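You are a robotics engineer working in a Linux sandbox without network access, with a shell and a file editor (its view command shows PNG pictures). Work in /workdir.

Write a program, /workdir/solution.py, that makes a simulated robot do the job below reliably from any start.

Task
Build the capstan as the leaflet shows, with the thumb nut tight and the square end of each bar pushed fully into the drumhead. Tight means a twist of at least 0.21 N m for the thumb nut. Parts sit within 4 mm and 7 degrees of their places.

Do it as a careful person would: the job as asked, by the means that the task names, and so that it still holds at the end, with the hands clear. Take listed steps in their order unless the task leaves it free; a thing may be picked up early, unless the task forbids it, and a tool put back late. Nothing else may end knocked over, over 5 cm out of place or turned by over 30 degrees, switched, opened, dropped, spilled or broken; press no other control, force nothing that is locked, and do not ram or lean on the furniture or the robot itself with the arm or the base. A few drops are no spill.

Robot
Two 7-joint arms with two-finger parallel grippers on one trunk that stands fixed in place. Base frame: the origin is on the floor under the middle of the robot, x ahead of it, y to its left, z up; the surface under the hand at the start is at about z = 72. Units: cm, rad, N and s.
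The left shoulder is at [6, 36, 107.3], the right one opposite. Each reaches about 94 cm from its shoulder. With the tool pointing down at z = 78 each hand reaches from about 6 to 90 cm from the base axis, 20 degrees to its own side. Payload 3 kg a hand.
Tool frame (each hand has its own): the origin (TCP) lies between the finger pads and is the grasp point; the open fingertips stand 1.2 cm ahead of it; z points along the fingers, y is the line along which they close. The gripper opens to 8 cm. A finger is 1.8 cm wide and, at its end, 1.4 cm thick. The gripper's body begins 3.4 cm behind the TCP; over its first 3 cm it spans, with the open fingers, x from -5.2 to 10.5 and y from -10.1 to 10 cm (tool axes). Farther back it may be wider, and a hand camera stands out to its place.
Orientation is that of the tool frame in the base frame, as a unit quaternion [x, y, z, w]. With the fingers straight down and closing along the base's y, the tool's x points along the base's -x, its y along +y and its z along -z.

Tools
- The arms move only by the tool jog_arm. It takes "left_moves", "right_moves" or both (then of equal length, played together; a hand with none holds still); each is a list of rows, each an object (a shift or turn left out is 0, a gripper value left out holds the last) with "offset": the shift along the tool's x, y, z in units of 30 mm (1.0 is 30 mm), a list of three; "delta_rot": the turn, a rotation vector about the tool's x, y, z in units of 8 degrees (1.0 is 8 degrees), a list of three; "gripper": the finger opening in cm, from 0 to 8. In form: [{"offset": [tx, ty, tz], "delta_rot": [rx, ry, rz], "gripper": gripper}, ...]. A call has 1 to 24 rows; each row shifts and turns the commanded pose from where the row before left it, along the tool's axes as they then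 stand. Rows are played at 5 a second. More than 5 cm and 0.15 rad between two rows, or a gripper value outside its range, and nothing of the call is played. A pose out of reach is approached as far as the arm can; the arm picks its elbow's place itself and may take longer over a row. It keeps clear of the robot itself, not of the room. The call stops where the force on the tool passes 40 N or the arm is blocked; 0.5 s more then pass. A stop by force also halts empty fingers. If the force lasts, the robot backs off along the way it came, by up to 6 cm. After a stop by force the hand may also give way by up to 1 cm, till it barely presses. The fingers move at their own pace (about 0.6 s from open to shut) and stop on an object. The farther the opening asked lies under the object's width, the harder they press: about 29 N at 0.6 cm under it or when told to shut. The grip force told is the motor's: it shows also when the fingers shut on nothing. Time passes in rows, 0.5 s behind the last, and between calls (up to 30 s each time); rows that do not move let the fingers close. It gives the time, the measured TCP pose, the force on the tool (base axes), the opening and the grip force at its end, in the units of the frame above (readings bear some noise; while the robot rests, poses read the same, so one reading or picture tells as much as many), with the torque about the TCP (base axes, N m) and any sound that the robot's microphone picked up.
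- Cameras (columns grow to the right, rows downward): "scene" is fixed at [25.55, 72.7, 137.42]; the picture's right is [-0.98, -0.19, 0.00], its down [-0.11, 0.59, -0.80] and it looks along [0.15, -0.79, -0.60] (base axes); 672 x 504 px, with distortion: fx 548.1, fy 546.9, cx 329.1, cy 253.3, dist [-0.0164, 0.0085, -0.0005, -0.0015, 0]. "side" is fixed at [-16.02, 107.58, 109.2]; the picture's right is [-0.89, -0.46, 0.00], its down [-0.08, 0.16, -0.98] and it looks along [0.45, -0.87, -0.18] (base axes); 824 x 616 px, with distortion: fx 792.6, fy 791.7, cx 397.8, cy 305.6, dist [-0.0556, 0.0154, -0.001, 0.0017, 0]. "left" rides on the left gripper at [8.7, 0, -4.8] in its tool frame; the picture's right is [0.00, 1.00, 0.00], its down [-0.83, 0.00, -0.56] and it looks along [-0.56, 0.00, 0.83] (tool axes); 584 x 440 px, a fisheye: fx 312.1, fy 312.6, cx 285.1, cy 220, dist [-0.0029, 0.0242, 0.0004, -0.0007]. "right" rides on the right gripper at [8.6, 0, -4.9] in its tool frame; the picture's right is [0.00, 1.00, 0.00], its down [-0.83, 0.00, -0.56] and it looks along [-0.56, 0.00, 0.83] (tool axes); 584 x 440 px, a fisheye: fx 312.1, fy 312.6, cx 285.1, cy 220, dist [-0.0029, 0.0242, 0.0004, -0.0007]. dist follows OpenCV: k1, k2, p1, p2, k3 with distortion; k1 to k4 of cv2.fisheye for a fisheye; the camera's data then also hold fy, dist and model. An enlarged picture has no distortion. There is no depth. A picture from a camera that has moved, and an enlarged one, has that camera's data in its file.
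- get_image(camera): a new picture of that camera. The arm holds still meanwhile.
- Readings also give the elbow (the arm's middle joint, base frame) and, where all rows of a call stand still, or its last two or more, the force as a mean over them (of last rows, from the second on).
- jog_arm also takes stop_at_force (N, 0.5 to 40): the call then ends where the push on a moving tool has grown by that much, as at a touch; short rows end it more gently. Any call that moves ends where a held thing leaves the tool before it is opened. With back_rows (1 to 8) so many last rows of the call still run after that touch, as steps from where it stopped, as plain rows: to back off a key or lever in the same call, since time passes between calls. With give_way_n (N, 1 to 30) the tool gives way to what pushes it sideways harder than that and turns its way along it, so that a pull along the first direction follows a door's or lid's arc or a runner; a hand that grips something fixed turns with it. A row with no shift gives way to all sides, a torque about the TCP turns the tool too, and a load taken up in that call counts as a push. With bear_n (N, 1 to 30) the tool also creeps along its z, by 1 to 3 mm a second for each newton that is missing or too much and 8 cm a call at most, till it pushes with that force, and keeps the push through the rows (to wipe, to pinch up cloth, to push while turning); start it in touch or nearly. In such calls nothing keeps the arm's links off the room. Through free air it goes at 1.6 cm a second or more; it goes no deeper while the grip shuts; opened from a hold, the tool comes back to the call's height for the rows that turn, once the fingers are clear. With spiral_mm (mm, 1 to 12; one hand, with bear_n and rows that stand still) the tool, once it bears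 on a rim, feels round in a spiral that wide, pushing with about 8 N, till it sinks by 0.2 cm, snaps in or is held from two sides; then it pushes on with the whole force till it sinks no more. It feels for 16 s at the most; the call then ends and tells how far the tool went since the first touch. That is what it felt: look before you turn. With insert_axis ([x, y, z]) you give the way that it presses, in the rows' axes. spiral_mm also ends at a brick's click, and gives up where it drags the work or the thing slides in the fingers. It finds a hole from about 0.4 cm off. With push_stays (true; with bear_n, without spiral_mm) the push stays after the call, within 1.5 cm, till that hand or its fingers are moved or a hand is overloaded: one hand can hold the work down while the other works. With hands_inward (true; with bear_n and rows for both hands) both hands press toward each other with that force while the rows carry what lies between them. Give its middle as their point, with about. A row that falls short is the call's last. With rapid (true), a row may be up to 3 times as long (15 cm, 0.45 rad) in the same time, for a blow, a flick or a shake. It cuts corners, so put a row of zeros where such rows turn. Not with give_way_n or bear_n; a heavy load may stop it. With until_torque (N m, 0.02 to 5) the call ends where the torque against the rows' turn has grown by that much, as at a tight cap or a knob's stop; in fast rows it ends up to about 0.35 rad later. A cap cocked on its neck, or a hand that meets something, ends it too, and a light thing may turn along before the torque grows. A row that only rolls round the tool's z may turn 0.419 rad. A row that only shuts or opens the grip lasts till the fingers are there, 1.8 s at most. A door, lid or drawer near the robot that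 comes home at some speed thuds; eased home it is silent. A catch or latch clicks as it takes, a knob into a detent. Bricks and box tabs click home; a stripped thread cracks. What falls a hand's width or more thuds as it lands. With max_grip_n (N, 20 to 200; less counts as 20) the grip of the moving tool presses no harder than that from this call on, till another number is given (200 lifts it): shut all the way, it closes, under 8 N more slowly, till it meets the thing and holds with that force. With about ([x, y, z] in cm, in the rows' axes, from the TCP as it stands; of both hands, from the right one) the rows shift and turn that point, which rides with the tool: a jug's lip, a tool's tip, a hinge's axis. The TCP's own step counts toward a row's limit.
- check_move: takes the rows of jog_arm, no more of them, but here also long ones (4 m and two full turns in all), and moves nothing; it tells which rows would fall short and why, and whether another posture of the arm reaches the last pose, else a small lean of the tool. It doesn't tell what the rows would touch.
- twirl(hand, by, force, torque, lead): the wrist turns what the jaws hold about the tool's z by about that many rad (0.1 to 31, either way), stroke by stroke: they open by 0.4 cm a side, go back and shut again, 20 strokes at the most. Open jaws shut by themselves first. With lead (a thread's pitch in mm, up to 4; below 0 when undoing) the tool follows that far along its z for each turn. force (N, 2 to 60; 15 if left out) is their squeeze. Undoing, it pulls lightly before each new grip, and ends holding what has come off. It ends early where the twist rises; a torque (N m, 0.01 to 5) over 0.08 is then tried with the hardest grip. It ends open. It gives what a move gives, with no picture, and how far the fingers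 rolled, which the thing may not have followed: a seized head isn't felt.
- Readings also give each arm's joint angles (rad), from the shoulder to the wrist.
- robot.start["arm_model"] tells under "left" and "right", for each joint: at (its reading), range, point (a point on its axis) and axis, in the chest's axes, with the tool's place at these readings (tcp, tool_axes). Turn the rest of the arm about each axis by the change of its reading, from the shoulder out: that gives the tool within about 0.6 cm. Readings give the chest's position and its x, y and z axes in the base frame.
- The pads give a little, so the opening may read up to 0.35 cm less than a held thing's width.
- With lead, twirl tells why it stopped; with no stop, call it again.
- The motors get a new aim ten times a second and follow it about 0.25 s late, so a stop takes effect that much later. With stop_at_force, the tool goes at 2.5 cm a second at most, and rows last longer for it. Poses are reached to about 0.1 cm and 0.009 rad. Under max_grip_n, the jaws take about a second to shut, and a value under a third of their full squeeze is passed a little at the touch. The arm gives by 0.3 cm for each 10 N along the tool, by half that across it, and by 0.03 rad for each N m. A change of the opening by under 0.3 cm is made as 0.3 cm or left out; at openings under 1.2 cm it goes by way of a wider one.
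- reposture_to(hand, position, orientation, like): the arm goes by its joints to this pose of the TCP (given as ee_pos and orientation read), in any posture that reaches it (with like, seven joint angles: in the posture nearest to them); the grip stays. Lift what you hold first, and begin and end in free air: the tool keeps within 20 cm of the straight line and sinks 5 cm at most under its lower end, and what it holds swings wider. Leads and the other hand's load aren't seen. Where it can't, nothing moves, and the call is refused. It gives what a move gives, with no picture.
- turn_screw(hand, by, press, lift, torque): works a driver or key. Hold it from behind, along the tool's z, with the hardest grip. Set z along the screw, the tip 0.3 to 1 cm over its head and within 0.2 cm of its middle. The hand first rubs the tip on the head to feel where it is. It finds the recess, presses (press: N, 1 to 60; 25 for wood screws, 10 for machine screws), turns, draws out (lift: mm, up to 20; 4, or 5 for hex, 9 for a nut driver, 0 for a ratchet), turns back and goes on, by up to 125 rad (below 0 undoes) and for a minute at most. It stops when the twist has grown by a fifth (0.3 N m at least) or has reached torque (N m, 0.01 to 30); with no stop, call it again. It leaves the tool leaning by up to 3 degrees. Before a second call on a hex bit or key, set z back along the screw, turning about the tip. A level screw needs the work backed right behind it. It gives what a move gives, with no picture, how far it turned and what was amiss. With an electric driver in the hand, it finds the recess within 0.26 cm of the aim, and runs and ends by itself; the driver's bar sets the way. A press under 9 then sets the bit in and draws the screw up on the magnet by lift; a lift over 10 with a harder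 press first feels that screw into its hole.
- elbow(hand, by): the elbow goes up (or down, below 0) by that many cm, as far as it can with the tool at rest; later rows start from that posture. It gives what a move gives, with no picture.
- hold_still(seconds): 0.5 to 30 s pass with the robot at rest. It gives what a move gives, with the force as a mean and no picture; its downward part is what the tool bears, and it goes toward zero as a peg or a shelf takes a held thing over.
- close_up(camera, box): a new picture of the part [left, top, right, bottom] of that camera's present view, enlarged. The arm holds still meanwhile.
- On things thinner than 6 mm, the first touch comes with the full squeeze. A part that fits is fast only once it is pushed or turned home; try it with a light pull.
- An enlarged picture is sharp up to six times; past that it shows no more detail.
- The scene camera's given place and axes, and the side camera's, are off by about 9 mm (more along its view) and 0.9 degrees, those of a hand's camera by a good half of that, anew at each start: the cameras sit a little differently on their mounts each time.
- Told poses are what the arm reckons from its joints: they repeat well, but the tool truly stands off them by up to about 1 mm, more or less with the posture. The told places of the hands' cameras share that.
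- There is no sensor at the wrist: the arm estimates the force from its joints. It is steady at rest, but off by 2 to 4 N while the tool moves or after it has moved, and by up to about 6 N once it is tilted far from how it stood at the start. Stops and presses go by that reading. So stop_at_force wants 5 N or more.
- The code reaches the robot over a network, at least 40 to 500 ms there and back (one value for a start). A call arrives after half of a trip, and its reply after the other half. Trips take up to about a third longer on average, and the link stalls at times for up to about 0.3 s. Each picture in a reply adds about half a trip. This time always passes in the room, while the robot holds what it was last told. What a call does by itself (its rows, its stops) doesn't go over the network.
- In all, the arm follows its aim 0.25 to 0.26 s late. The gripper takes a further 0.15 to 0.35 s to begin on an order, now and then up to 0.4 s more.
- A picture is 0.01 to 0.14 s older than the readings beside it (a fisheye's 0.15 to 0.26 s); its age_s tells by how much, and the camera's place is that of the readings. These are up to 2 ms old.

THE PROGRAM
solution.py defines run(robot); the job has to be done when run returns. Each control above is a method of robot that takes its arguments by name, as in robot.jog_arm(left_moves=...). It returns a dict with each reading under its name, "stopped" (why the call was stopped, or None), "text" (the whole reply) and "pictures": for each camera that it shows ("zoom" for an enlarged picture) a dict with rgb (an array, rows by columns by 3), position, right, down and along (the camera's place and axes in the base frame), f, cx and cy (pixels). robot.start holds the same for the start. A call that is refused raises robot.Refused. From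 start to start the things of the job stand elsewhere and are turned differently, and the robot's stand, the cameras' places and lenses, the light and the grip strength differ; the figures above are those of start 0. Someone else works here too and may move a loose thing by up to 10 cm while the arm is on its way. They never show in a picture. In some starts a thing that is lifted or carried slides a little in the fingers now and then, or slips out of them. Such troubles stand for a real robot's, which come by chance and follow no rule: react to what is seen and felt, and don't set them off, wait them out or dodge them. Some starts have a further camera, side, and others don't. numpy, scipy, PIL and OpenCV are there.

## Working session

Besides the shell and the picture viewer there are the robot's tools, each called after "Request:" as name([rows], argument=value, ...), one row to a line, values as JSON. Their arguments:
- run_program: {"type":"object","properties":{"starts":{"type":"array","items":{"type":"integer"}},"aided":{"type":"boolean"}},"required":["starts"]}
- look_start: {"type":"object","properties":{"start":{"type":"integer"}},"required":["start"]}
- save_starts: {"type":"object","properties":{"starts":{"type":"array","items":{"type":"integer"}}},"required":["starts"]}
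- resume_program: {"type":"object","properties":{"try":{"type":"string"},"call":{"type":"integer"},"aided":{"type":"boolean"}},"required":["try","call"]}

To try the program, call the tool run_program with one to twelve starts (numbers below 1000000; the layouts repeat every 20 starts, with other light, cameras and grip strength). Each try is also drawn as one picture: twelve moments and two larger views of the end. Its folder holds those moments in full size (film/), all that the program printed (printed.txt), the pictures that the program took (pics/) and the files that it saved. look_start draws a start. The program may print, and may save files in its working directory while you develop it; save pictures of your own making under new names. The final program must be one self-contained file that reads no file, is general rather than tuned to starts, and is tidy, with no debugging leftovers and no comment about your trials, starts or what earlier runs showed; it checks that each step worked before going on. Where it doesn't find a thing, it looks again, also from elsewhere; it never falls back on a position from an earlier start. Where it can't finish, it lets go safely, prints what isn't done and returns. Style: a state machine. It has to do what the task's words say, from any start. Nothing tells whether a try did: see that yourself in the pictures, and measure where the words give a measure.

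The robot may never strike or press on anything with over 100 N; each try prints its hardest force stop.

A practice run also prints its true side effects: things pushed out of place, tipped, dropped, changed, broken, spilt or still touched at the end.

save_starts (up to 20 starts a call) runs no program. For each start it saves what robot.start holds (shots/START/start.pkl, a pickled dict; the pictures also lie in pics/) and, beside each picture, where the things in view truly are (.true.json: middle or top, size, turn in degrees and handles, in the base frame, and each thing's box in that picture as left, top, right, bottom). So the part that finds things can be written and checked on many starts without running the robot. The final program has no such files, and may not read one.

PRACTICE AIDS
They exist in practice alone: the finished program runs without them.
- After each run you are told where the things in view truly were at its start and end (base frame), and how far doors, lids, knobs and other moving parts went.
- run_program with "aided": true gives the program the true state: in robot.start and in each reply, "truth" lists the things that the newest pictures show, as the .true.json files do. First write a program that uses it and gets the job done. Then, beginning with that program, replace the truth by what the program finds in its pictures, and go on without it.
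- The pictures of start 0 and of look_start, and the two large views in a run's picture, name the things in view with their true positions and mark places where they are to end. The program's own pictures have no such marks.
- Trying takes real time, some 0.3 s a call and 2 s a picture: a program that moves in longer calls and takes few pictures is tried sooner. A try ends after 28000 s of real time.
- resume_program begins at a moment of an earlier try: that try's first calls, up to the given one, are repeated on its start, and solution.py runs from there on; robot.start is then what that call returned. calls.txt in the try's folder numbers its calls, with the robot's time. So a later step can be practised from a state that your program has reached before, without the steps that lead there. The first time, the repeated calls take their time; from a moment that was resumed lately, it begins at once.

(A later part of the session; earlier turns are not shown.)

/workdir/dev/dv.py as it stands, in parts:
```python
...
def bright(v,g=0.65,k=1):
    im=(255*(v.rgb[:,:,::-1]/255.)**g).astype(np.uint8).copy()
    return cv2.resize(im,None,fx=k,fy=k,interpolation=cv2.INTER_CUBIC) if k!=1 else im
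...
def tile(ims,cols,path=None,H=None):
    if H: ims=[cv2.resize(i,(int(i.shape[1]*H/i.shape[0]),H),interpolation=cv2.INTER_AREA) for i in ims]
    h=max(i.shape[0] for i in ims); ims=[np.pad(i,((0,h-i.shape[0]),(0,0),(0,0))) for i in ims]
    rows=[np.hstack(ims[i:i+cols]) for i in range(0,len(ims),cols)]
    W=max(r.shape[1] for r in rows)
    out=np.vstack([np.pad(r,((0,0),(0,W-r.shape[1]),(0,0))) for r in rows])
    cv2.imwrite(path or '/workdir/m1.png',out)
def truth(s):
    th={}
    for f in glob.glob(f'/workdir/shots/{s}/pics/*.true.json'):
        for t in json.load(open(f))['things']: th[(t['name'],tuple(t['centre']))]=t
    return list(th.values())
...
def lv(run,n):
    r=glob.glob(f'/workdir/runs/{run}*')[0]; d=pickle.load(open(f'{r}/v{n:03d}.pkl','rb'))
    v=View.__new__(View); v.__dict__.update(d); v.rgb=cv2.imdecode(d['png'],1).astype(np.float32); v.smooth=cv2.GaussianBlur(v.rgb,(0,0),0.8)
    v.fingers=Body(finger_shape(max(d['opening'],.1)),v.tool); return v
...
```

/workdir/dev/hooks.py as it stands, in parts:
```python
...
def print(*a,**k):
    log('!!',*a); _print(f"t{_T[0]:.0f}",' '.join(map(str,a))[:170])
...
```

```bash
cd /workdir/runs/; for s in 25 27 39; do n=$(grep -n "STATE measure.*thumb nut" 029_start$s/log.txt | head -1 | cut -d: -f1); echo == $s; sed -n "$n,+75p" 029_start$s/log.txt | grep -v "repos\|look v" | cut -c1-220; done
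```

```text
== 25
STATE measure t 347.2 call 235 real 373 cpu 43 thumb nut left [38.8  21.84 74.31]
    t351.1 #237 l jog_a 2  p[36.48 22.64 88.6 ] a[-23.4  -0.    8. ] F[-1. -2.  2.] M[ 0.19 -0.02  0.11] w7.99 j[23 -12 1 163 0 37 0] 
    t352.4 #239 l jog_a 2  p[36.49 22.66 89.2 ] a[-23.4  -0.    8. ] F[-0. -2.  0.] M[ 0.3  -0.14  0.14] w7.99 j[23 -13 1 163 0 38 0] 
    t356.6 #241 l jog_a 2  p[35.08 16.84 87.38] a[51.7  0.2 -7.7] F[-2. -2.  0.] M[ 0.17 -0.17  0.15] w7.99 j[31 -9 3 165 -18 25 102] 
  locate fit#75 NUT [74, 75] share 0.51 at [38.84 21.66 72.58] d [0. 0. 0.] [0. 0. 0.]
   located NUT [38.39 21.76 73.22] yaw -167 up [-0.55  0.21  0.81]
STATE grasp t 356.6 call 242 real 383 cpu 46 thumb nut left 
   way 1000.0 left [0.  0.  1.4] [15.  0.  0.]
   move None
!! GRASP: the thumb nut cannot be taken as it lies
STATE recover t 356.6 call 242 real 388 cpu 50 thumb nut left 
    t364.1 #243 l jog_a 2  p[35.08 16.84 87.38] a[51.9  0.3 -7.8] F[-1. -2.  0.] M[ 0.19 -0.15  0.16] w7.99 j[31 -9 3 165 -18 25 102] 
    t365.5 #244 l jog_a 4  p[34.89 16.64 89.35] a[51.9  0.2 -7.7] F[ 0. -2.  0.] M[ 0.33 -0.05  0.1 ] w7.99 j[32 -14 3 165 -15 29 100] 
  fit#76 BARREL [76] share 0.86 at [58.93  9.94 72.93] d [-0.01  0.06 -0.  ] [-0. -0. -0.]
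  fit#77 BARREL [77] share 0.77 at [58.88 10.03 72.91] d [ 0.09  0.11 -0.02] [-0.  0.  0.]
STATE inspect t 374.5 call 249 real 398 cpu 50 thumb nut left 
  fit#78 BARREL [78, 79] share 0.76 at [59.01 10.   72.92] d [ 0.05 -0.02 -0.01] [-0.   0.1  0.1]
  refit#79 NUT [78, 79] share 0.08 at [59.02  9.97 83.83] d [-0.02  0.02  0.01] [0.  0.2 0. ]
STATE survey t 380.9 call 253 real 403 cpu 51 thumb nut left 
  fit#80 BARREL [80] share 0.74 at [59.05  9.96 72.9 ] d [-0.04 -0.03 -0.02] [-0.  -0.  -0.1]
  fit#81 BARREL [81] share 0.70 at [59.    9.97 72.86] d [-0.03  0.01 -0.06] [-0.   0.   0.1]
   drumhead []
   whelp []
   bar [([45.6, -14.0, 73.3], -90, 1.0), ([50.0, -14.0, 73.3], -90, 1.0), ([54.2, -13.9, 73.3], -90, 1.0), ([58.5, -13.8, 73.3], -90, 1.0), ([62.8, -14.0, 73.3], -90, 1.0), ([67.1, -14.1, 73.3], -90, 1.0)]
   thumb nut [([38.6, 21.9, 74.3], 0, 0.0)]
STATE choose t 386.4 call 257 real 410 cpu 53 thumb nut left 
STATE measure t 390.7 call 258 real 411 cpu 53 thumb nut left [38.58 21.9  74.31]
    t393.8 #260 l jog_a 2  p[36.87 23.57 88.62] a[-48.4   0.    7.8] F[-2. -1.  3.] M[ 0.09 -0.19  0.19] w7.99 j[21 -12 2 163 -5 36 -21] 
    t395.0 #262 l jog_a 2  p[36.87 23.55 89.23] a[-48.4  -0.2   8.2] F[-2. -1.  3.] M[ 0.11 -0.1   0.15] w7.99 j[21 -13 2 163 -5 38 -21] 
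    t398.4 #264 l jog_a 2  p[36.49 20.68 88.62] a[26.4  0.1  7.9] F[ 0. -1.  1.] M[0.17 0.05 0.18] w7.99 j[25 -12 0 163 11 34 42] 
  locate fit#82 NUT [82, 83] share 0.55 at [38.87 21.67 72.59] d [0. 0. 0.] [0. 0. 0.]
   located NUT [38.42 21.77 73.22] yaw -167 up [-0.55  0.21  0.81]
STATE grasp t 398.4 call 265 real 420 cpu 56 thumb nut left 
   way 2.08 right [0.  0.  1.4] [-45.   0.   0.]
    t402.3 #266 l jog_a 2  p[36.5  20.69 89.17] a[26.4  0.1  7.9] F[ 0. -1.  1.] M[0.06 0.03 0.09] w7.99 j[25 -13 0 163 11 35 43] 
    t405.6 #268 r jog_a 2  p[ 34.03 -36.01 106.03] a[-0.1  0.2 -0.1] F[ 0. -1. -1.] M[-0.05 -0.03 -0.17] w6.19 j[0 -51 0 163 0 68 0] 
    t410.4 #270 r jog_a 4  p[35.96 22.34 76.6 ] a[147.7 -14.1  33.2] F[ 1. -1. -2.] M[ 0.21 -0.03 -0.1 ] w6.19 j[69 46 -1 100 -56 43 -30] 
  fit#83 NUT [84, 82, 83] share 0.59 at [38.87 21.67 72.45] d [ 0.08 -0.02 -0.1 ] [-0.1  0.2  0.2]
  fit#84 NUT [84] share 0.65 at [38.84 21.65 72.44] d [0.03 0.01 0.01] [-0. -0.  0.]
    t412.4 #272 r jog_a 2  p[36.75 22.07 75.4 ] a[147.8 -14.2  33.7] F[ 1. -1.  0.] M[ 0.12  0.04 -0.01] w4.1 j[69 47 -1 99 -57 43 -29] 
    t414.1 #273 r jog_a 5 {'stop_at_force': 10} p[37.62 22.   74.3 ] a[147.7 -14.   33.6] F[ 0. -1. -1.] M[-0.1  -0.22  0.12] w4.1 j[69 49 -3 98 -56 41 -30] stopped in row 5 (right hand): TOUCH
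!! GRASP: the fingers met something
STATE recover t 414.1 call 273 real 428 cpu 56 thumb nut right 
    t415.5 #274 r jog_a 2  p[37.52 22.09 74.42] a[147.9 -14.1  33.7] F[1. 1. 1.] M[-0.05 -0.08  0.07] w5.08 j[69 49 -3 98 -56 41 -30] 
    t416.7 #275 r jog_a 3  p[36.37 22.17 75.83] a[147.9 -14.1  33.7] F[ 3.  1. -2.] M[ 0.04 -0.06 -0.14] w5.09 j[70 47 -2 99 -56 43 -29] 
    t418.2 #276 r jog_a 4  p[36.41 22.24 88.64] a[147.9 -13.9  33.5] F[ 1. -1. -3.] M[ 0.02 -0.08  0.  ] w7.99 j[68 32 1 105 -50 50 -39] 
  fit#85 BARREL [85] share 0.75 at [59.05  9.88 72.96] d [-0.12 -0.03  0.04] [-0.  -0.  -0.1]
== 27
STATE measure t 377.1 call 252 real 409 cpu 49 thumb nut left [38.08 13.9  74.31]
  locate fit#89 NUT [83, 84] share 0.50 at [37.83 13.74 72.  ] d [0. 0. 0.] [0. 0. 0.]
   located NUT [37.83 13.74 72.79] yaw 0 up [-0. -0.  1.]
STATE grasp t 383.5 call 256 real 416 cpu 51 thumb nut left 
   way 1000.0 left [0.  0.  1.4] [15.  0.  0.]
   move None
!! GRASP: the thumb nut cannot be taken as it lies
STATE recover t 383.5 call 256 real 422 cpu 56 thumb nut left 
    t391.0 #257 l jog_a 2  p[32.37  8.84 89.5 ] a[40.3  0.1 -8. ] F[ 0.  1. -1.] M[0.07 0.04 0.16] w8.0 j[42 -9 5 160 -15 30 100] 
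    t392.2 #258 l jog_a 3  p[32.18  8.74 91.48] a[40.3  0.1 -8. ] F[-0. -1. -1.] M[ 0.17 -0.02  0.13] w8.0 j[46 -12 2 159 -14 34 100] 
  fit#90 BARREL [85] share 0.78 at [59.01  4.97 72.9 ] d [-0.05 -0.02  0.01] [-0.   0.  -0.2]
  fit#91 BARREL [86] share 0.85 at [58.86  4.97 72.88] d [-0.05  0.12 -0.  ] [-0.  0. -0.]
STATE inspect t 400.7 call 263 real 431 cpu 56 thumb nut left 
  fit#92 BARREL [87, 88] share 0.78 at [59.01  5.01 72.9 ] d [-0.01 -0.02  0.02] [ 0.1  0.  -0. ]
  refit#93 NUT [87, 88] share 0.11 at [59.04  5.03 83.79] d [ 0.02 -0.02 -0.02] [ 0.4 -0.3  0. ]
STATE survey t 406.9 call 267 real 437 cpu 57 thumb nut left 
  fit#94 BARREL [89] share 0.80 at [59.02  4.99 72.89] d [-0.01 -0.01 -0.01] [-0.   0.  -0.1]
  fit#95 BARREL [90] share 0.53 at [58.92  5.   72.86] d [-0.01  0.09 -0.04] [-0.  0. -0.]
   drumhead []
   whelp []
   bar [([45.7, -19.0, 73.3], -90, 1.0), ([49.9, -19.0, 73.3], -90, 1.0), ([54.2, -18.9, 73.3], -90, 1.0), ([58.5, -19.0, 73.3], -90, 1.0), ([62.8, -18.9, 73.3], -90, 1.0), ([67.1, -18.9, 73.3], -90, 1.0)]
   thumb nut [([38.1, 13.9, 74.3], 90, 0.0)]
STATE choose t 412.6 call 271 real 443 cpu 58 thumb nut left 
STATE measure t 416.4 call 272 real 444 cpu 58 thumb nut right [38.08 13.86 74.31]
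    t419.7 #274 r jog_a 2  p[37.06  6.61 88.32] a[82.2 -0.2 -8.1] F[-0. -2.  0.] M[ 0.22 -0.07  0.03] w8.0 j[52 12 1 137 8 24 -36] 
    t420.9 #276 r jog_a 2  p[37.04  6.6  89.17] a[82.2 -0.  -7.9] F[-1. -1. -1.] M[ 0.08 -0.02 -0.04] w8.0 j[52 11 1 137 8 25 -36] 
    t425.1 #278 r jog_a 2  p[30.78 12.97 88.41] a[ 7.2 -0.3 -8.1] F[ 0. -1.  1.] M[0.03 0.03 0.09] w8.0 j[65 15 -1 130 -13 31 68] 
  locate fit#96 NUT [91, 92] share 0.72 at [37.81 13.68 72.01] d [0. 0. 0.] [0. 0. 0.]
   located NUT [37.81 13.69 72.8 ] yaw 0 up [-0. -0.  1.]
STATE grasp t 425.1 call 279 real 452 cpu 60 thumb nut right 
   way 0.65 right [0.  0.  1.4] [165.   0.   0.]
    t428.1 #280 r jog_a 2  p[30.77 12.94 89.19] a[ 7.2 -0.3 -8.1] F[-1. -0. -0.] M[ 0.03 -0.09  0.03] w6.19 j[65 14 -1 130 -13 32 67] 
    t434.4 #282 r jog_a 4  p[37.78 13.68 76.78] a[165.1   0.4  -0.2] F[ 0. -2.  2.] M[0.11 0.07 0.06] w6.19 j[58 36 0 116 0 28 -108] 
  fit#97 NUT [93, 91, 92] share 0.46 at [37.84 13.65 71.97] d [ 0.03 -0.03 -0.04] [-0.6 -0.7 -0.2]
  fit#98 NUT [93] share 0.40 at [37.83 13.65 71.97] d [-0.01  0.   -0.  ] [ 0.  0. -0.]
    t436.5 #284 r jog_a 2  p[37.75 13.67 75.53] a[164.6   1.    0.6] F[ 1. -1.  1.] M[0.18 0.   0.  ] w4.09 j[58 38 -1 116 -1 27 -106] 
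    t438.3 #285 r jog_a 5 {'stop_at_force': 10} p[37.72 13.71 74.13] a[164.6   0.7   0.7] F[ 1. -1.  2.] M[0.16 0.01 0.17] w4.09 j[58 40 -1 115 -1 25 -106] stopped in row 5 (right hand): TOUCH
!! GRASP: the fingers met something
STATE recover t 438.3 call 285 real 460 cpu 61 thumb nut right 
    t439.5 #286 r jog_a 2  p[37.79 13.65 74.12] a[164.6   0.7   0.7] F[ 1. -1.  2.] M[0.05 0.1  0.04] w5.1 j[58 40 -1 115 -1 25 -106] 
    t440.7 #287 r jog_a 3  p[37.73 13.69 76.16] a[164.6   0.7   0.7] F[ 1. -1.  1.] M[ 0.25  0.19 -0.15] w5.1 j[58 37 -1 116 -1 27 -106] 
    t442.1 #288 r jog_a 4  p[37.71 13.71 89.13] a[164.6   0.7   0.7] F[-0. -0.  0.] M[ 0.08 -0.1  -0.01] w8.0 j[56 21 1 118 -2 41 -105] 
  fit#99 BARREL [94] share 0.75 at [58.87  4.93 72.87] d [-0.08  0.14 -0.03] [ 0. -0.  0.]
  fit#100 BARREL [95] share 0.98 at [58.92  4.89 72.91] d [-0.12  0.09  0.01] [ 0.  -0.   0.1]
STATE inspect t 451.2 call 293 real 470 cpu 61 thumb nut right 
== 39
STATE measure t 459.6 call 271 real 470 cpu 57 thumb nut left [48.13 21.5  74.31]
  locate fit#97 NUT [91, 92] share 0.42 at [47.95 21.92 72.  ] d [0. 0. 0.] [0. 0. 0.]
   located NUT [47.95 21.92 72.79] yaw 3 up [-0. -0.  1.]
STATE grasp t 465.7 call 275 real 476 cpu 59 thumb nut left 
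   way 1000.0 left [0.  0.  1.4] [15.  0.  0.]
   move None
!! GRASP: the thumb nut cannot be taken as it lies
STATE recover t 465.7 call 275 real 481 cpu 63 thumb nut left 
    t473.3 #276 l jog_a 2  p[44.39 15.01 89.31] a[56.1 -0.  -8.1] F[0. 0. 1.] M[-0.16  0.13 -0.1 ] w7.99 j[21 0 9 149 -16 31 99] 
    t474.6 #277 l jog_a 3  p[44.27 14.76 91.3 ] a[56.1 -0.  -8.1] F[-0. -0.  1.] M[-0.06  0.01 -0.17] w7.99 j[21 -3 9 149 -14 34 98] 
  fit#98 BARREL [93] share 0.75 at [69.   -0.1  72.93] d [-0.09  0.02  0.02] [ 0. -0. -0.]
  fit#99 BARREL [94] share 1.00 at [68.95 -0.02 72.94] d [-0.01  0.06  0.02] [-0.  -0.   0.1]
STATE inspect t 485.5 call 282 real 492 cpu 63 thumb nut left 
  fit#100 BARREL [95, 96] share 0.79 at [69.09 -0.01 72.89] d [-0.01 -0.07 -0.02] [-0.  -0.   0.1]
  refit#101 NUT [95, 96] share 0.08 at [69.09 -0.02 83.79] d [-0.01 -0.01 -0.  ] [-0. -0. -0.]
STATE survey t 496.0 call 287 real 499 cpu 64 thumb nut right 
  fit#102 BARREL [97] share 0.77 at [69.07 -0.12 72.89] d [-0.1   0.02 -0.01] [ 0. -0.  0.]
  fit#103 BARREL [98] share 0.76 at [69.01 -0.03 72.84] d [-0.02  0.07 -0.06] [ 0.  -0.  -0.1]
   drumhead []
   whelp []
   bar [([55.8, -24.1, 73.3], -90, 1.0), ([60.1, -24.1, 73.3], -90, 1.0), ([64.4, -24.2, 73.3], -90, 1.0), ([68.7, -24.2, 73.3], -90, 1.0), ([72.9, -24.2, 73.3], -90, 1.0), ([77.2, -24.1, 73.3], -90, 1.0)]
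   thumb nut [([48.4, 21.9, 74.3], 120, 0.0)]
STATE choose t 501.9 call 291 real 505 cpu 66 thumb nut right 
STATE measure t 506.7 call 292 real 507 cpu 66 thumb nut left [48.37 21.86 74.31]
  locate fit#104 NUT [99, 100] share 0.41 at [47.94 21.92 72.01] d [0. 0. 0.] [0. 0. 0.]
   located NUT [47.95 21.92 72.8 ] yaw 3 up [-0.  0.  1.]
STATE choose t 513.0 call 296 real 515 cpu 68 thumb nut left 
STATE survey t 513.0 call 296 real 515 cpu 68 thumb nut left 
  fit#105 BARREL [101] share 0.86 at [69.01 -0.1  72.92] d [-0.09  0.08  0.02] [ 0.  -0.  -0.1]
  fit#106 BARREL [102] share 0.77 at [69.02 -0.06 72.9 ] d [-0.04  0.07  0.  ] [-0.  0.  0.]
   drumhead []
   whelp []
   bar [([64.1, -23.9, 73.3], -90, 1.0), ([68.4, -23.9, 73.3], 90, 1.0), ([59.8, -23.9, 73.3], -90, 1.0), ([72.7, -23.8, 73.3], 90, 1.0), ([55.5, -24.0, 73.3], -90, 1.0), ([76.9, -24.0, 73.3], -90, 1.0)]
   thumb nut []
STATE choose t 523.2 call 300 real 524 cpu 70 thumb nut left 
STATE survey t 523.2 call 300 real 524 cpu 70 thumb nut left 
    t526.9 #301 l jog_a 5  p[ 65.8   19.05 106.07] a[ 0.2  0.  25. ] F[ 1. -0.  0.] M[-0.12  0.13 -0.07] w7.99 j[14 31 0 73 6 100 14] 
    t528.5 #302 r jog_a 5  p[ 65.84 -19.07 106.07] a[-0.1  0.3 25.1] F[-0. -2. -1.] M[ 0.49 -0.26 -0.07] w7.97 j[12 31 3 74 5 100 14] 
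  fit#107 BARREL [103] share 0.83 at [68.98 -0.05 72.88] d [-0.03  0.1  -0.01] [ 0.  -0.  -0.2]
  fit#108 BARREL [104] share 0.84 at [68.9  -0.02 72.86] d [-0.01  0.19 -0.04] [-0. -0. -0.]
   drumhead []
   whelp []
   bar [([59.8, -24.0, 73.3], 90, 1.0), ([64.1, -24.0, 73.3], 90, 1.0), ([55.5, -24.0, 73.3], -90, 1.0), ([68.4, -24.1, 73.3], -90, 1.0), ([72.7, -24.0, 73.3], -90, 1.0), ([76.9, -24.2, 73.3], -90, 1.0)]
   thumb nut []
STATE choose t 528.5 call 304 real 529 cpu 71 thumb nut left 
STATE survey t 528.5 call 304 real 529 cpu 71 thumb nut left 
    t532.5 #305 l jog_a 6  p[ 57.9   13.   106.04] a[ 0.1  0.1 25. ] F[1. 0. 1.] M[ 0.08  0.03 -0.04] w7.99 j[19 19 2 92 8 92 20] 
```

```bash
cd /workdir; grep -h "mounts" runs/029_*/log.txt; python3 -c "
exec(open('dev/dv.py').read())
ims=[bright(lv('029_start27',n)) for n in (83,84,93)]+[bright(lv('029_start39',n)) for n in (91,92)]+[bright(lv('029_start25',n)) for n in (74,75,84)]
tile(ims,4,H=380)
import json
for s in (7,19,5,2,6):
    for t in truth(s):
        if t['name'] in ('capstan board','thumb nut'): print(s,t)
"; cat src/d_search.py
```

```text
   mounts [array([ 8.31, -0.41, -4.47]), array([ 8.67, -0.02, -5.04])] [49.06 -0.04 72.9 ] (array([ 29.75, -33.  ]), array([62.75, 33.3 ]))
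   mounts [array([ 8.66, -0.24, -4.71]), array([ 8.75,  0.05, -5.05])] [58.93  5.12 72.9 ] (array([ 39.35, -28.35]), array([72.05, 38.25]))
   mounts [array([ 8.28, -0.26, -4.06]), array([ 8.48, -0.31, -5.53])] [64.08  0.02 72.9 ] (array([ 44. , -33.9]), array([77.3, 33. ]))
   mounts [array([ 9.16,  0.16, -6.05]), array([ 8.37, -0.51, -3.63])] [58.97 10.01 72.9 ] (array([ 39.35, -22.35]), array([72.95, 41.85]))
   mounts [array([ 8.16,  0.26, -3.72]), array([ 8.17, -0.03, -4.94])] [59.01  5.07 72.9 ] (array([ 39.2, -28.8]), array([72.8 , 38.55]))
   mounts [array([ 8.1 ,  0.32, -4.01]), array([ 8.79,  0.27, -5.38])] [69.01  0.01 72.9 ] (array([ 49.7, -35.4]), array([83.45, 32.4 ]))
7 {'name': 'thumb nut', 'centre': [37.8, 13.7, 72.9], 'size': [2.8, 2.8, 1.8], 'yaw': -90.0, 'tilt': 0, 'foot_top_z': [72.0, 73.8], 'box': [101, -34, 136, 0]}
7 {'name': 'capstan board', 'centre': [56.0, 5.0, 72.9], 'size': [66.0, 33.0, 1.9], 'yaw': -90.0, 'tilt': 0, 'foot_top_z': [72.0, 73.9], 'box': [-81, -19, 359, 242]}
19 {'name': 'thumb nut', 'centre': [47.9, 21.9, 72.9], 'size': [2.8, 2.8, 1.8], 'yaw': 153.0, 'tilt': 0, 'foot_top_z': [72.0, 73.8], 'box': [279, 45, 308, 72]}
19 {'name': 'capstan board', 'centre': [66.0, 0.0, 72.9], 'size': [66.0, 33.0, 1.9], 'yaw': -90.0, 'tilt': 0, 'foot_top_z': [72.0, 73.9], 'box': [-58, 79, 403, 297]}
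5 {'name': 'thumb nut', 'centre': [38.3, 21.8, 73.2], 'size': [2.8, 2.8, 1.8], 'yaw': -85.0, 'tilt': 37, 'foot_top_z': [71.4, 75.0], 'box': [128, -13, 162, 17]}
5 {'name': 'capstan board', 'centre': [56.0, 10.0, 72.9], 'size': [66.0, 33.0, 1.9], 'yaw': -90.0, 'tilt': 0, 'foot_top_z': [72.0, 73.9], 'box': [-81, 0, 352, 252]}
2 {'name': 'thumb nut', 'centre': [62.5, 37.7, 72.9], 'size': [2.8, 2.8, 1.8], 'yaw': 112.0, 'tilt': 0, 'foot_top_z': [72.0, 73.8], 'box': [391, 150, 415, 176]}
2 {'name': 'capstan board', 'centre': [61.0, 0.0, 72.9], 'size': [66.0, 33.0, 1.9], 'yaw': -90.0, 'tilt': 0, 'foot_top_z': [72.0, 73.9], 'box': [-81, 2, 397, 259]}
6 {'name': 'thumb nut', 'centre': [43.0, 33.5, 72.9], 'size': [2.8, 2.8, 1.8], 'yaw': 50.0, 'tilt': 0, 'foot_top_z': [72.0, 73.8], 'box': [237, -29, 265, -2]}
6 {'name': 'capstan board', 'centre': [61.0, 5.0, 72.9], 'size': [66.0, 33.0, 1.9], 'yaw': -90.0, 'tilt': 0, 'foot_top_z': [72.0, 73.9], 'box': [-81, -3, 295, 244]}


# ----------------------------------------------------------------------------
# Finding loose things by colour and outline
# ----------------------------------------------------------------------------

TABLE_LEVEL, MAT_LEVEL = 72.0, 72.9
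CELL = 0.15

# Logarithms of red and blue over green, less those of the mat.
HUES = {"mat": (0.0, 0.0), "table": (0.17, -0.14), "deck": (0.36, -0.41), "drum": (0.6, -0.47),
        "red": (1.0, -0.25), "ash": (0.35, -0.62), "brass": (0.43, -0.95)}


def hue(colours):
    logs = np.log(np.asarray(colours, float) + 2.0)
    return logs[..., ::2] - logs[..., 1:2]


def mat_hue(view):
    """The mat is the bluest wide patch before the robot."""
    spots = np.stack(np.meshgrid(np.arange(35.0, 75.0), np.arange(-30.0, 30.0), MAT_LEVEL), -1).reshape(-1, 3)
    pixels = view.project(spots)
    hues = hue(view.colours(pixels[view.shows(pixels)]))
    blueness = hues[:, 1] - hues[:, 0]
    return np.median(hues[blueness > np.percentile(blueness, 60)], axis=0)


def resting(shape, tip, yaws):
    """The shape tipped over as given, on the mat with its middle above the origin, at each of the yaws."""
    body = Body(shape, tip)
    settled = shift(*-body.middle[:2], MAT_LEVEL - body.points[:, 2].min()) @ tip
    return [Body(shape, turn(Z, yaw) @ settled) for yaw in yaws]


class Kind:
    """A sort of thing: its shape, the hues that it shows and the ways in which it can rest."""

    def __init__(self, name, shape, hues, rests, tries=3):
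        self.name, self.shape, self.hues, self.tries = name, shape, hues, tries
        self.rests = [body for tip, yaws in rests for body in resting(shape, tip, yaws)]
        self.radius = np.linalg.norm(self.rests[0].points - self.rests[0].middle, axis=1).max()


UPRIGHT = np.eye(4)
ALL_ROUND = range(0, 360, 15)
BARRELS = Kind("barrel", BARREL, ["deck"], [(UPRIGHT, range(0, 90, 6))])
WHELPS = Kind("whelp", WHELP, ["red"], [(tip, ALL_ROUND) for tip in (
    UPRIGHT, turn(X, 90), turn(X, -90), turn(Y, -90), turn(Y, 84), turn(X, 180))])
WHELPS.rests += resting(WHELP_IN_HOLDER, UPRIGHT, ALL_ROUND)
DRUMHEADS = Kind("drumhead", DRUMHEAD, ["drum"], [
    (UPRIGHT, [0]), (turn(Y, 11), range(0, 360, 45)), (turn(X, 180), [0]), (turn(Y, 90), ALL_ROUND)])
NUTS = Kind("thumb nut", NUT, ["brass", "ash"], [
    (UPRIGHT, [0]), (turn(X, 180), [0]), (turn(Y, 35), range(0, 360, 45)), (turn(Y, 90), range(0, 360, 30))], tries=12)
BARS = Kind("bar", BAR, ["ash", "brass", "deck"], [(UPRIGHT, range(0, 360, 5))])


class Plan:
    """A view laid flat on the mat, between two corners: the hue that is seen against each cell."""

    def __init__(self, view, low, high):
        self.eye, self.low = view.eye, np.asarray(low, float)
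        xs, ys = (np.arange(a, b, CELL) for a, b in zip(low, high))
        pixels = view.project(np.stack(np.meshgrid(xs, ys, MAT_LEVEL), -1)[:, :, 0])
        hues = hue(view.colours(pixels)) - view.white
        self.seen = view.shows(pixels)
        self.hues = np.argmin([np.sum((hues - value) ** 2, -1) for value in HUES.values()], axis=0)

    def mask(self, names):
        return self.seen & np.isin(self.hues, [list(HUES).index(name) for name in names])

    def cells(self, points):
        drop = np.maximum(self.eye[2] - points[..., 2:], 0.5)
        flat = self.eye[:2] + (points[..., :2] - self.eye[:2]) * (self.eye[2] - MAT_LEVEL) / drop
        return (flat - self.low) / CELL

    def point(self, cell, z):
        flat = self.low + CELL * np.asarray(cell)
        return np.r_[self.eye[:2] + (flat - self.eye[:2]) * (self.eye[2] - z) / (self.eye[2] - MAT_LEVEL), z]

    def draw(self, body, hues=None, corner=(0, 0), size=None):
        """The cells in which the body shows one of the hues, or shows at all."""
        canvas = np.zeros(self.seen.shape if size is None else size, np.uint8)
        for solid in sorted(body.shape, key=lambda solid: body.pose[2, :3] @ solid.middle):
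            outline = cv2.convexHull(np.int32(8 * (self.cells(carry(body.pose, solid.points)) - corner)))
            cv2.fillConvexPoly(canvas, outline, int(hues is None or solid.material in hues), shift=3)
        return canvas


def grown(mask, cells):
    return cv2.dilate(np.uint8(mask), cv2.getStructuringElement(cv2.MORPH_ELLIPSE, (2 * cells + 1,) * 2))


def evidence_of(plan, kind, known):
    """For each cell 1 where it shows the kind's hue, -1 where it shows another and 0 where it tells nothing."""
    unsure = ~plan.seen
    for body in known:
        unsure |= grown(plan.draw(body), 3) > 0
    mask = cv2.morphologyEx(np.uint8(plan.mask(kind.hues) & ~unsure), cv2.MORPH_OPEN, np.ones((2, 2)))
    return np.float32(np.where(unsure, 0, 2.0 * mask - 1))


def slide(plan, kind, evidence, body, reach):
    """Slide a body by up to reach to where it best covers the evidence: score, share covered and the body there."""
    cells, margin = plan.cells(body.points), int(reach / CELL)
    corner = np.floor(cells.min(0)).astype(int) - 3
    size = np.ceil(cells.max(0)).astype(int) + 4 - corner
    inside = plan.draw(body, kind.hues, corner, size[::-1])
    window = cv2.warpAffine(evidence, np.c_[np.eye(2), margin - corner], (size + 2 * margin).tolist(), flags=cv2.INTER_NEAREST)
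    scores = (cv2.matchTemplate(window, np.float32(inside), cv2.TM_CCORR)
              - cv2.matchTemplate(np.maximum(window, 0), np.float32(grown(inside, 2) - inside), cv2.TM_CCORR) / 2)
    _, score, _, place = cv2.minMaxLoc(scores)
    middle = body.middle
    moved = plan.point(plan.cells(middle) + place - margin, middle[2])
    return score, score / max(inside.sum(), 1), Body(body.shape, pose(moved - middle) @ body.pose)


def spot(plan, kind, known=()):
    """Roughly where things of a kind are on the plan. Wooden patches that run off it are the floor."""
    evidence = evidence_of(plan, kind, known)
    labels, _ = ndimage.label(plan.mask(["deck", "ash", "brass"]))
    rim = np.r_[labels[0], labels[-1], labels[:, 0], labels[:, -1]]
    mask = (evidence > 0) & ~np.isin(labels, rim[rim > 0])
    smallest = max(0.5, 0.06 * kind.radius**2) / CELL**2
    things = []
    for _ in range(20):
        labels, count = ndimage.label(grown(mask, 1))
        areas = ndimage.sum(mask, labels, np.arange(1, count + 1))
        if count == 0 or areas.max() < smallest:
            break
        blob = mask & (labels == 1 + np.argmax(areas))
        cells = np.argwhere(blob)[:, ::-1]
        reach = 0.5 + CELL * np.abs(cells - cells.mean(0)).max()
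        bodies = (Body(rest.shape, shift(*plan.point(cells.mean(0), rest.middle[2])[:2]) @ rest.pose) for rest in kind.rests)
        own = np.minimum(evidence, blob)
        _, covered, best = max((slide(plan, kind, own, body, reach) for body in bodies), key=lambda match: match[0])
        explained = grown(plan.draw(best), 2) > 0
        if covered < 0.3 or not (explained & blob).any():
            mask &= ~blob
        else:
            mask &= ~explained
            evidence[explained] = 0
            things.append(best)
    return things


def crossing(eyes, points):
    """Where lines of sight through the points come nearest to each other, and by how much they miss."""
    across = [np.eye(3) - np.outer(ray, ray) for ray in unit(np.subtract(points, eyes))]
    nearest = np.linalg.solve(sum(across) + 1e-4 * np.eye(3), sum(a @ point + 1e-4 * point / len(points) for a, point in zip(across, points)))
    return nearest, max(np.linalg.norm(a @ (nearest - point)) for a, point in zip(across, points))


def guess_poses(views, kind, point, known, reach=2.5):
    """The poses near a point that best explain the outlines in all the views, the likeliest first."""
    plans = [Plan(view, point[:2] - 14, point[:2] + 14) for view in views]
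    evidences = [evidence_of(plan, kind, known) for plan in plans]
    matches = []
    for rest in kind.rests:
        body = Body(rest.shape, shift(*point[:2]) @ rest.pose)
        scores, covers, slid = zip(*(slide(plan, kind, evidence, body, reach) for plan, evidence in zip(plans, evidences)))
        middle, miss = crossing([view.eye for view in views], [each.middle for each in slid])
        if np.mean(covers) > 0.25 and TABLE_LEVEL - 0.7 < MAT_LEVEL + middle[2] - body.middle[2] < MAT_LEVEL + 3.5:
            matches.append((sum(scores) / (1 + miss), Body(rest.shape, pose(middle - body.middle) @ body.pose)))
    guesses = []
    for score, body in sorted(matches, key=lambda match: -match[0]):
        alike = [guess for guess in guesses if guess.shape is body.shape and np.allclose(guess.pose[2, :3], body.pose[2, :3])]
        distinct = len(alike) < kind.tries and all(turn_between(body.pose, guess.pose) > 25 for guess in alike)
        if distinct and score > 0.5 * max(match[0] for match in matches):
            guesses.append(body)
    return guesses


def locate(views, kind, point, known, others):
    """The thing of a kind near a point, fitted to its edges, and the share of them that was found."""
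    found = [(0.0, 0.0, None)]
    for guess in guess_poses(views, kind, point, known):
        share = fit(views, guess, others, (0.4, 0.4, 0.4, 8, 8, 8), 0.6, pivot=pose(guess.middle))
        edges = sum(len(expected_edges(view, guess, others)[0]) for view in views)
        found.append((edges * share**3, share, guess))
    _, share, body = max(found, key=lambda item: item[0])
    for level in (TABLE_LEVEL, MAT_LEVEL) if body else ():
        gap = body.points[:, 2].min() - level
        if abs(gap) < 0.35:
            body.pose = shift(z=-gap) @ body.pose
    return share, body
```

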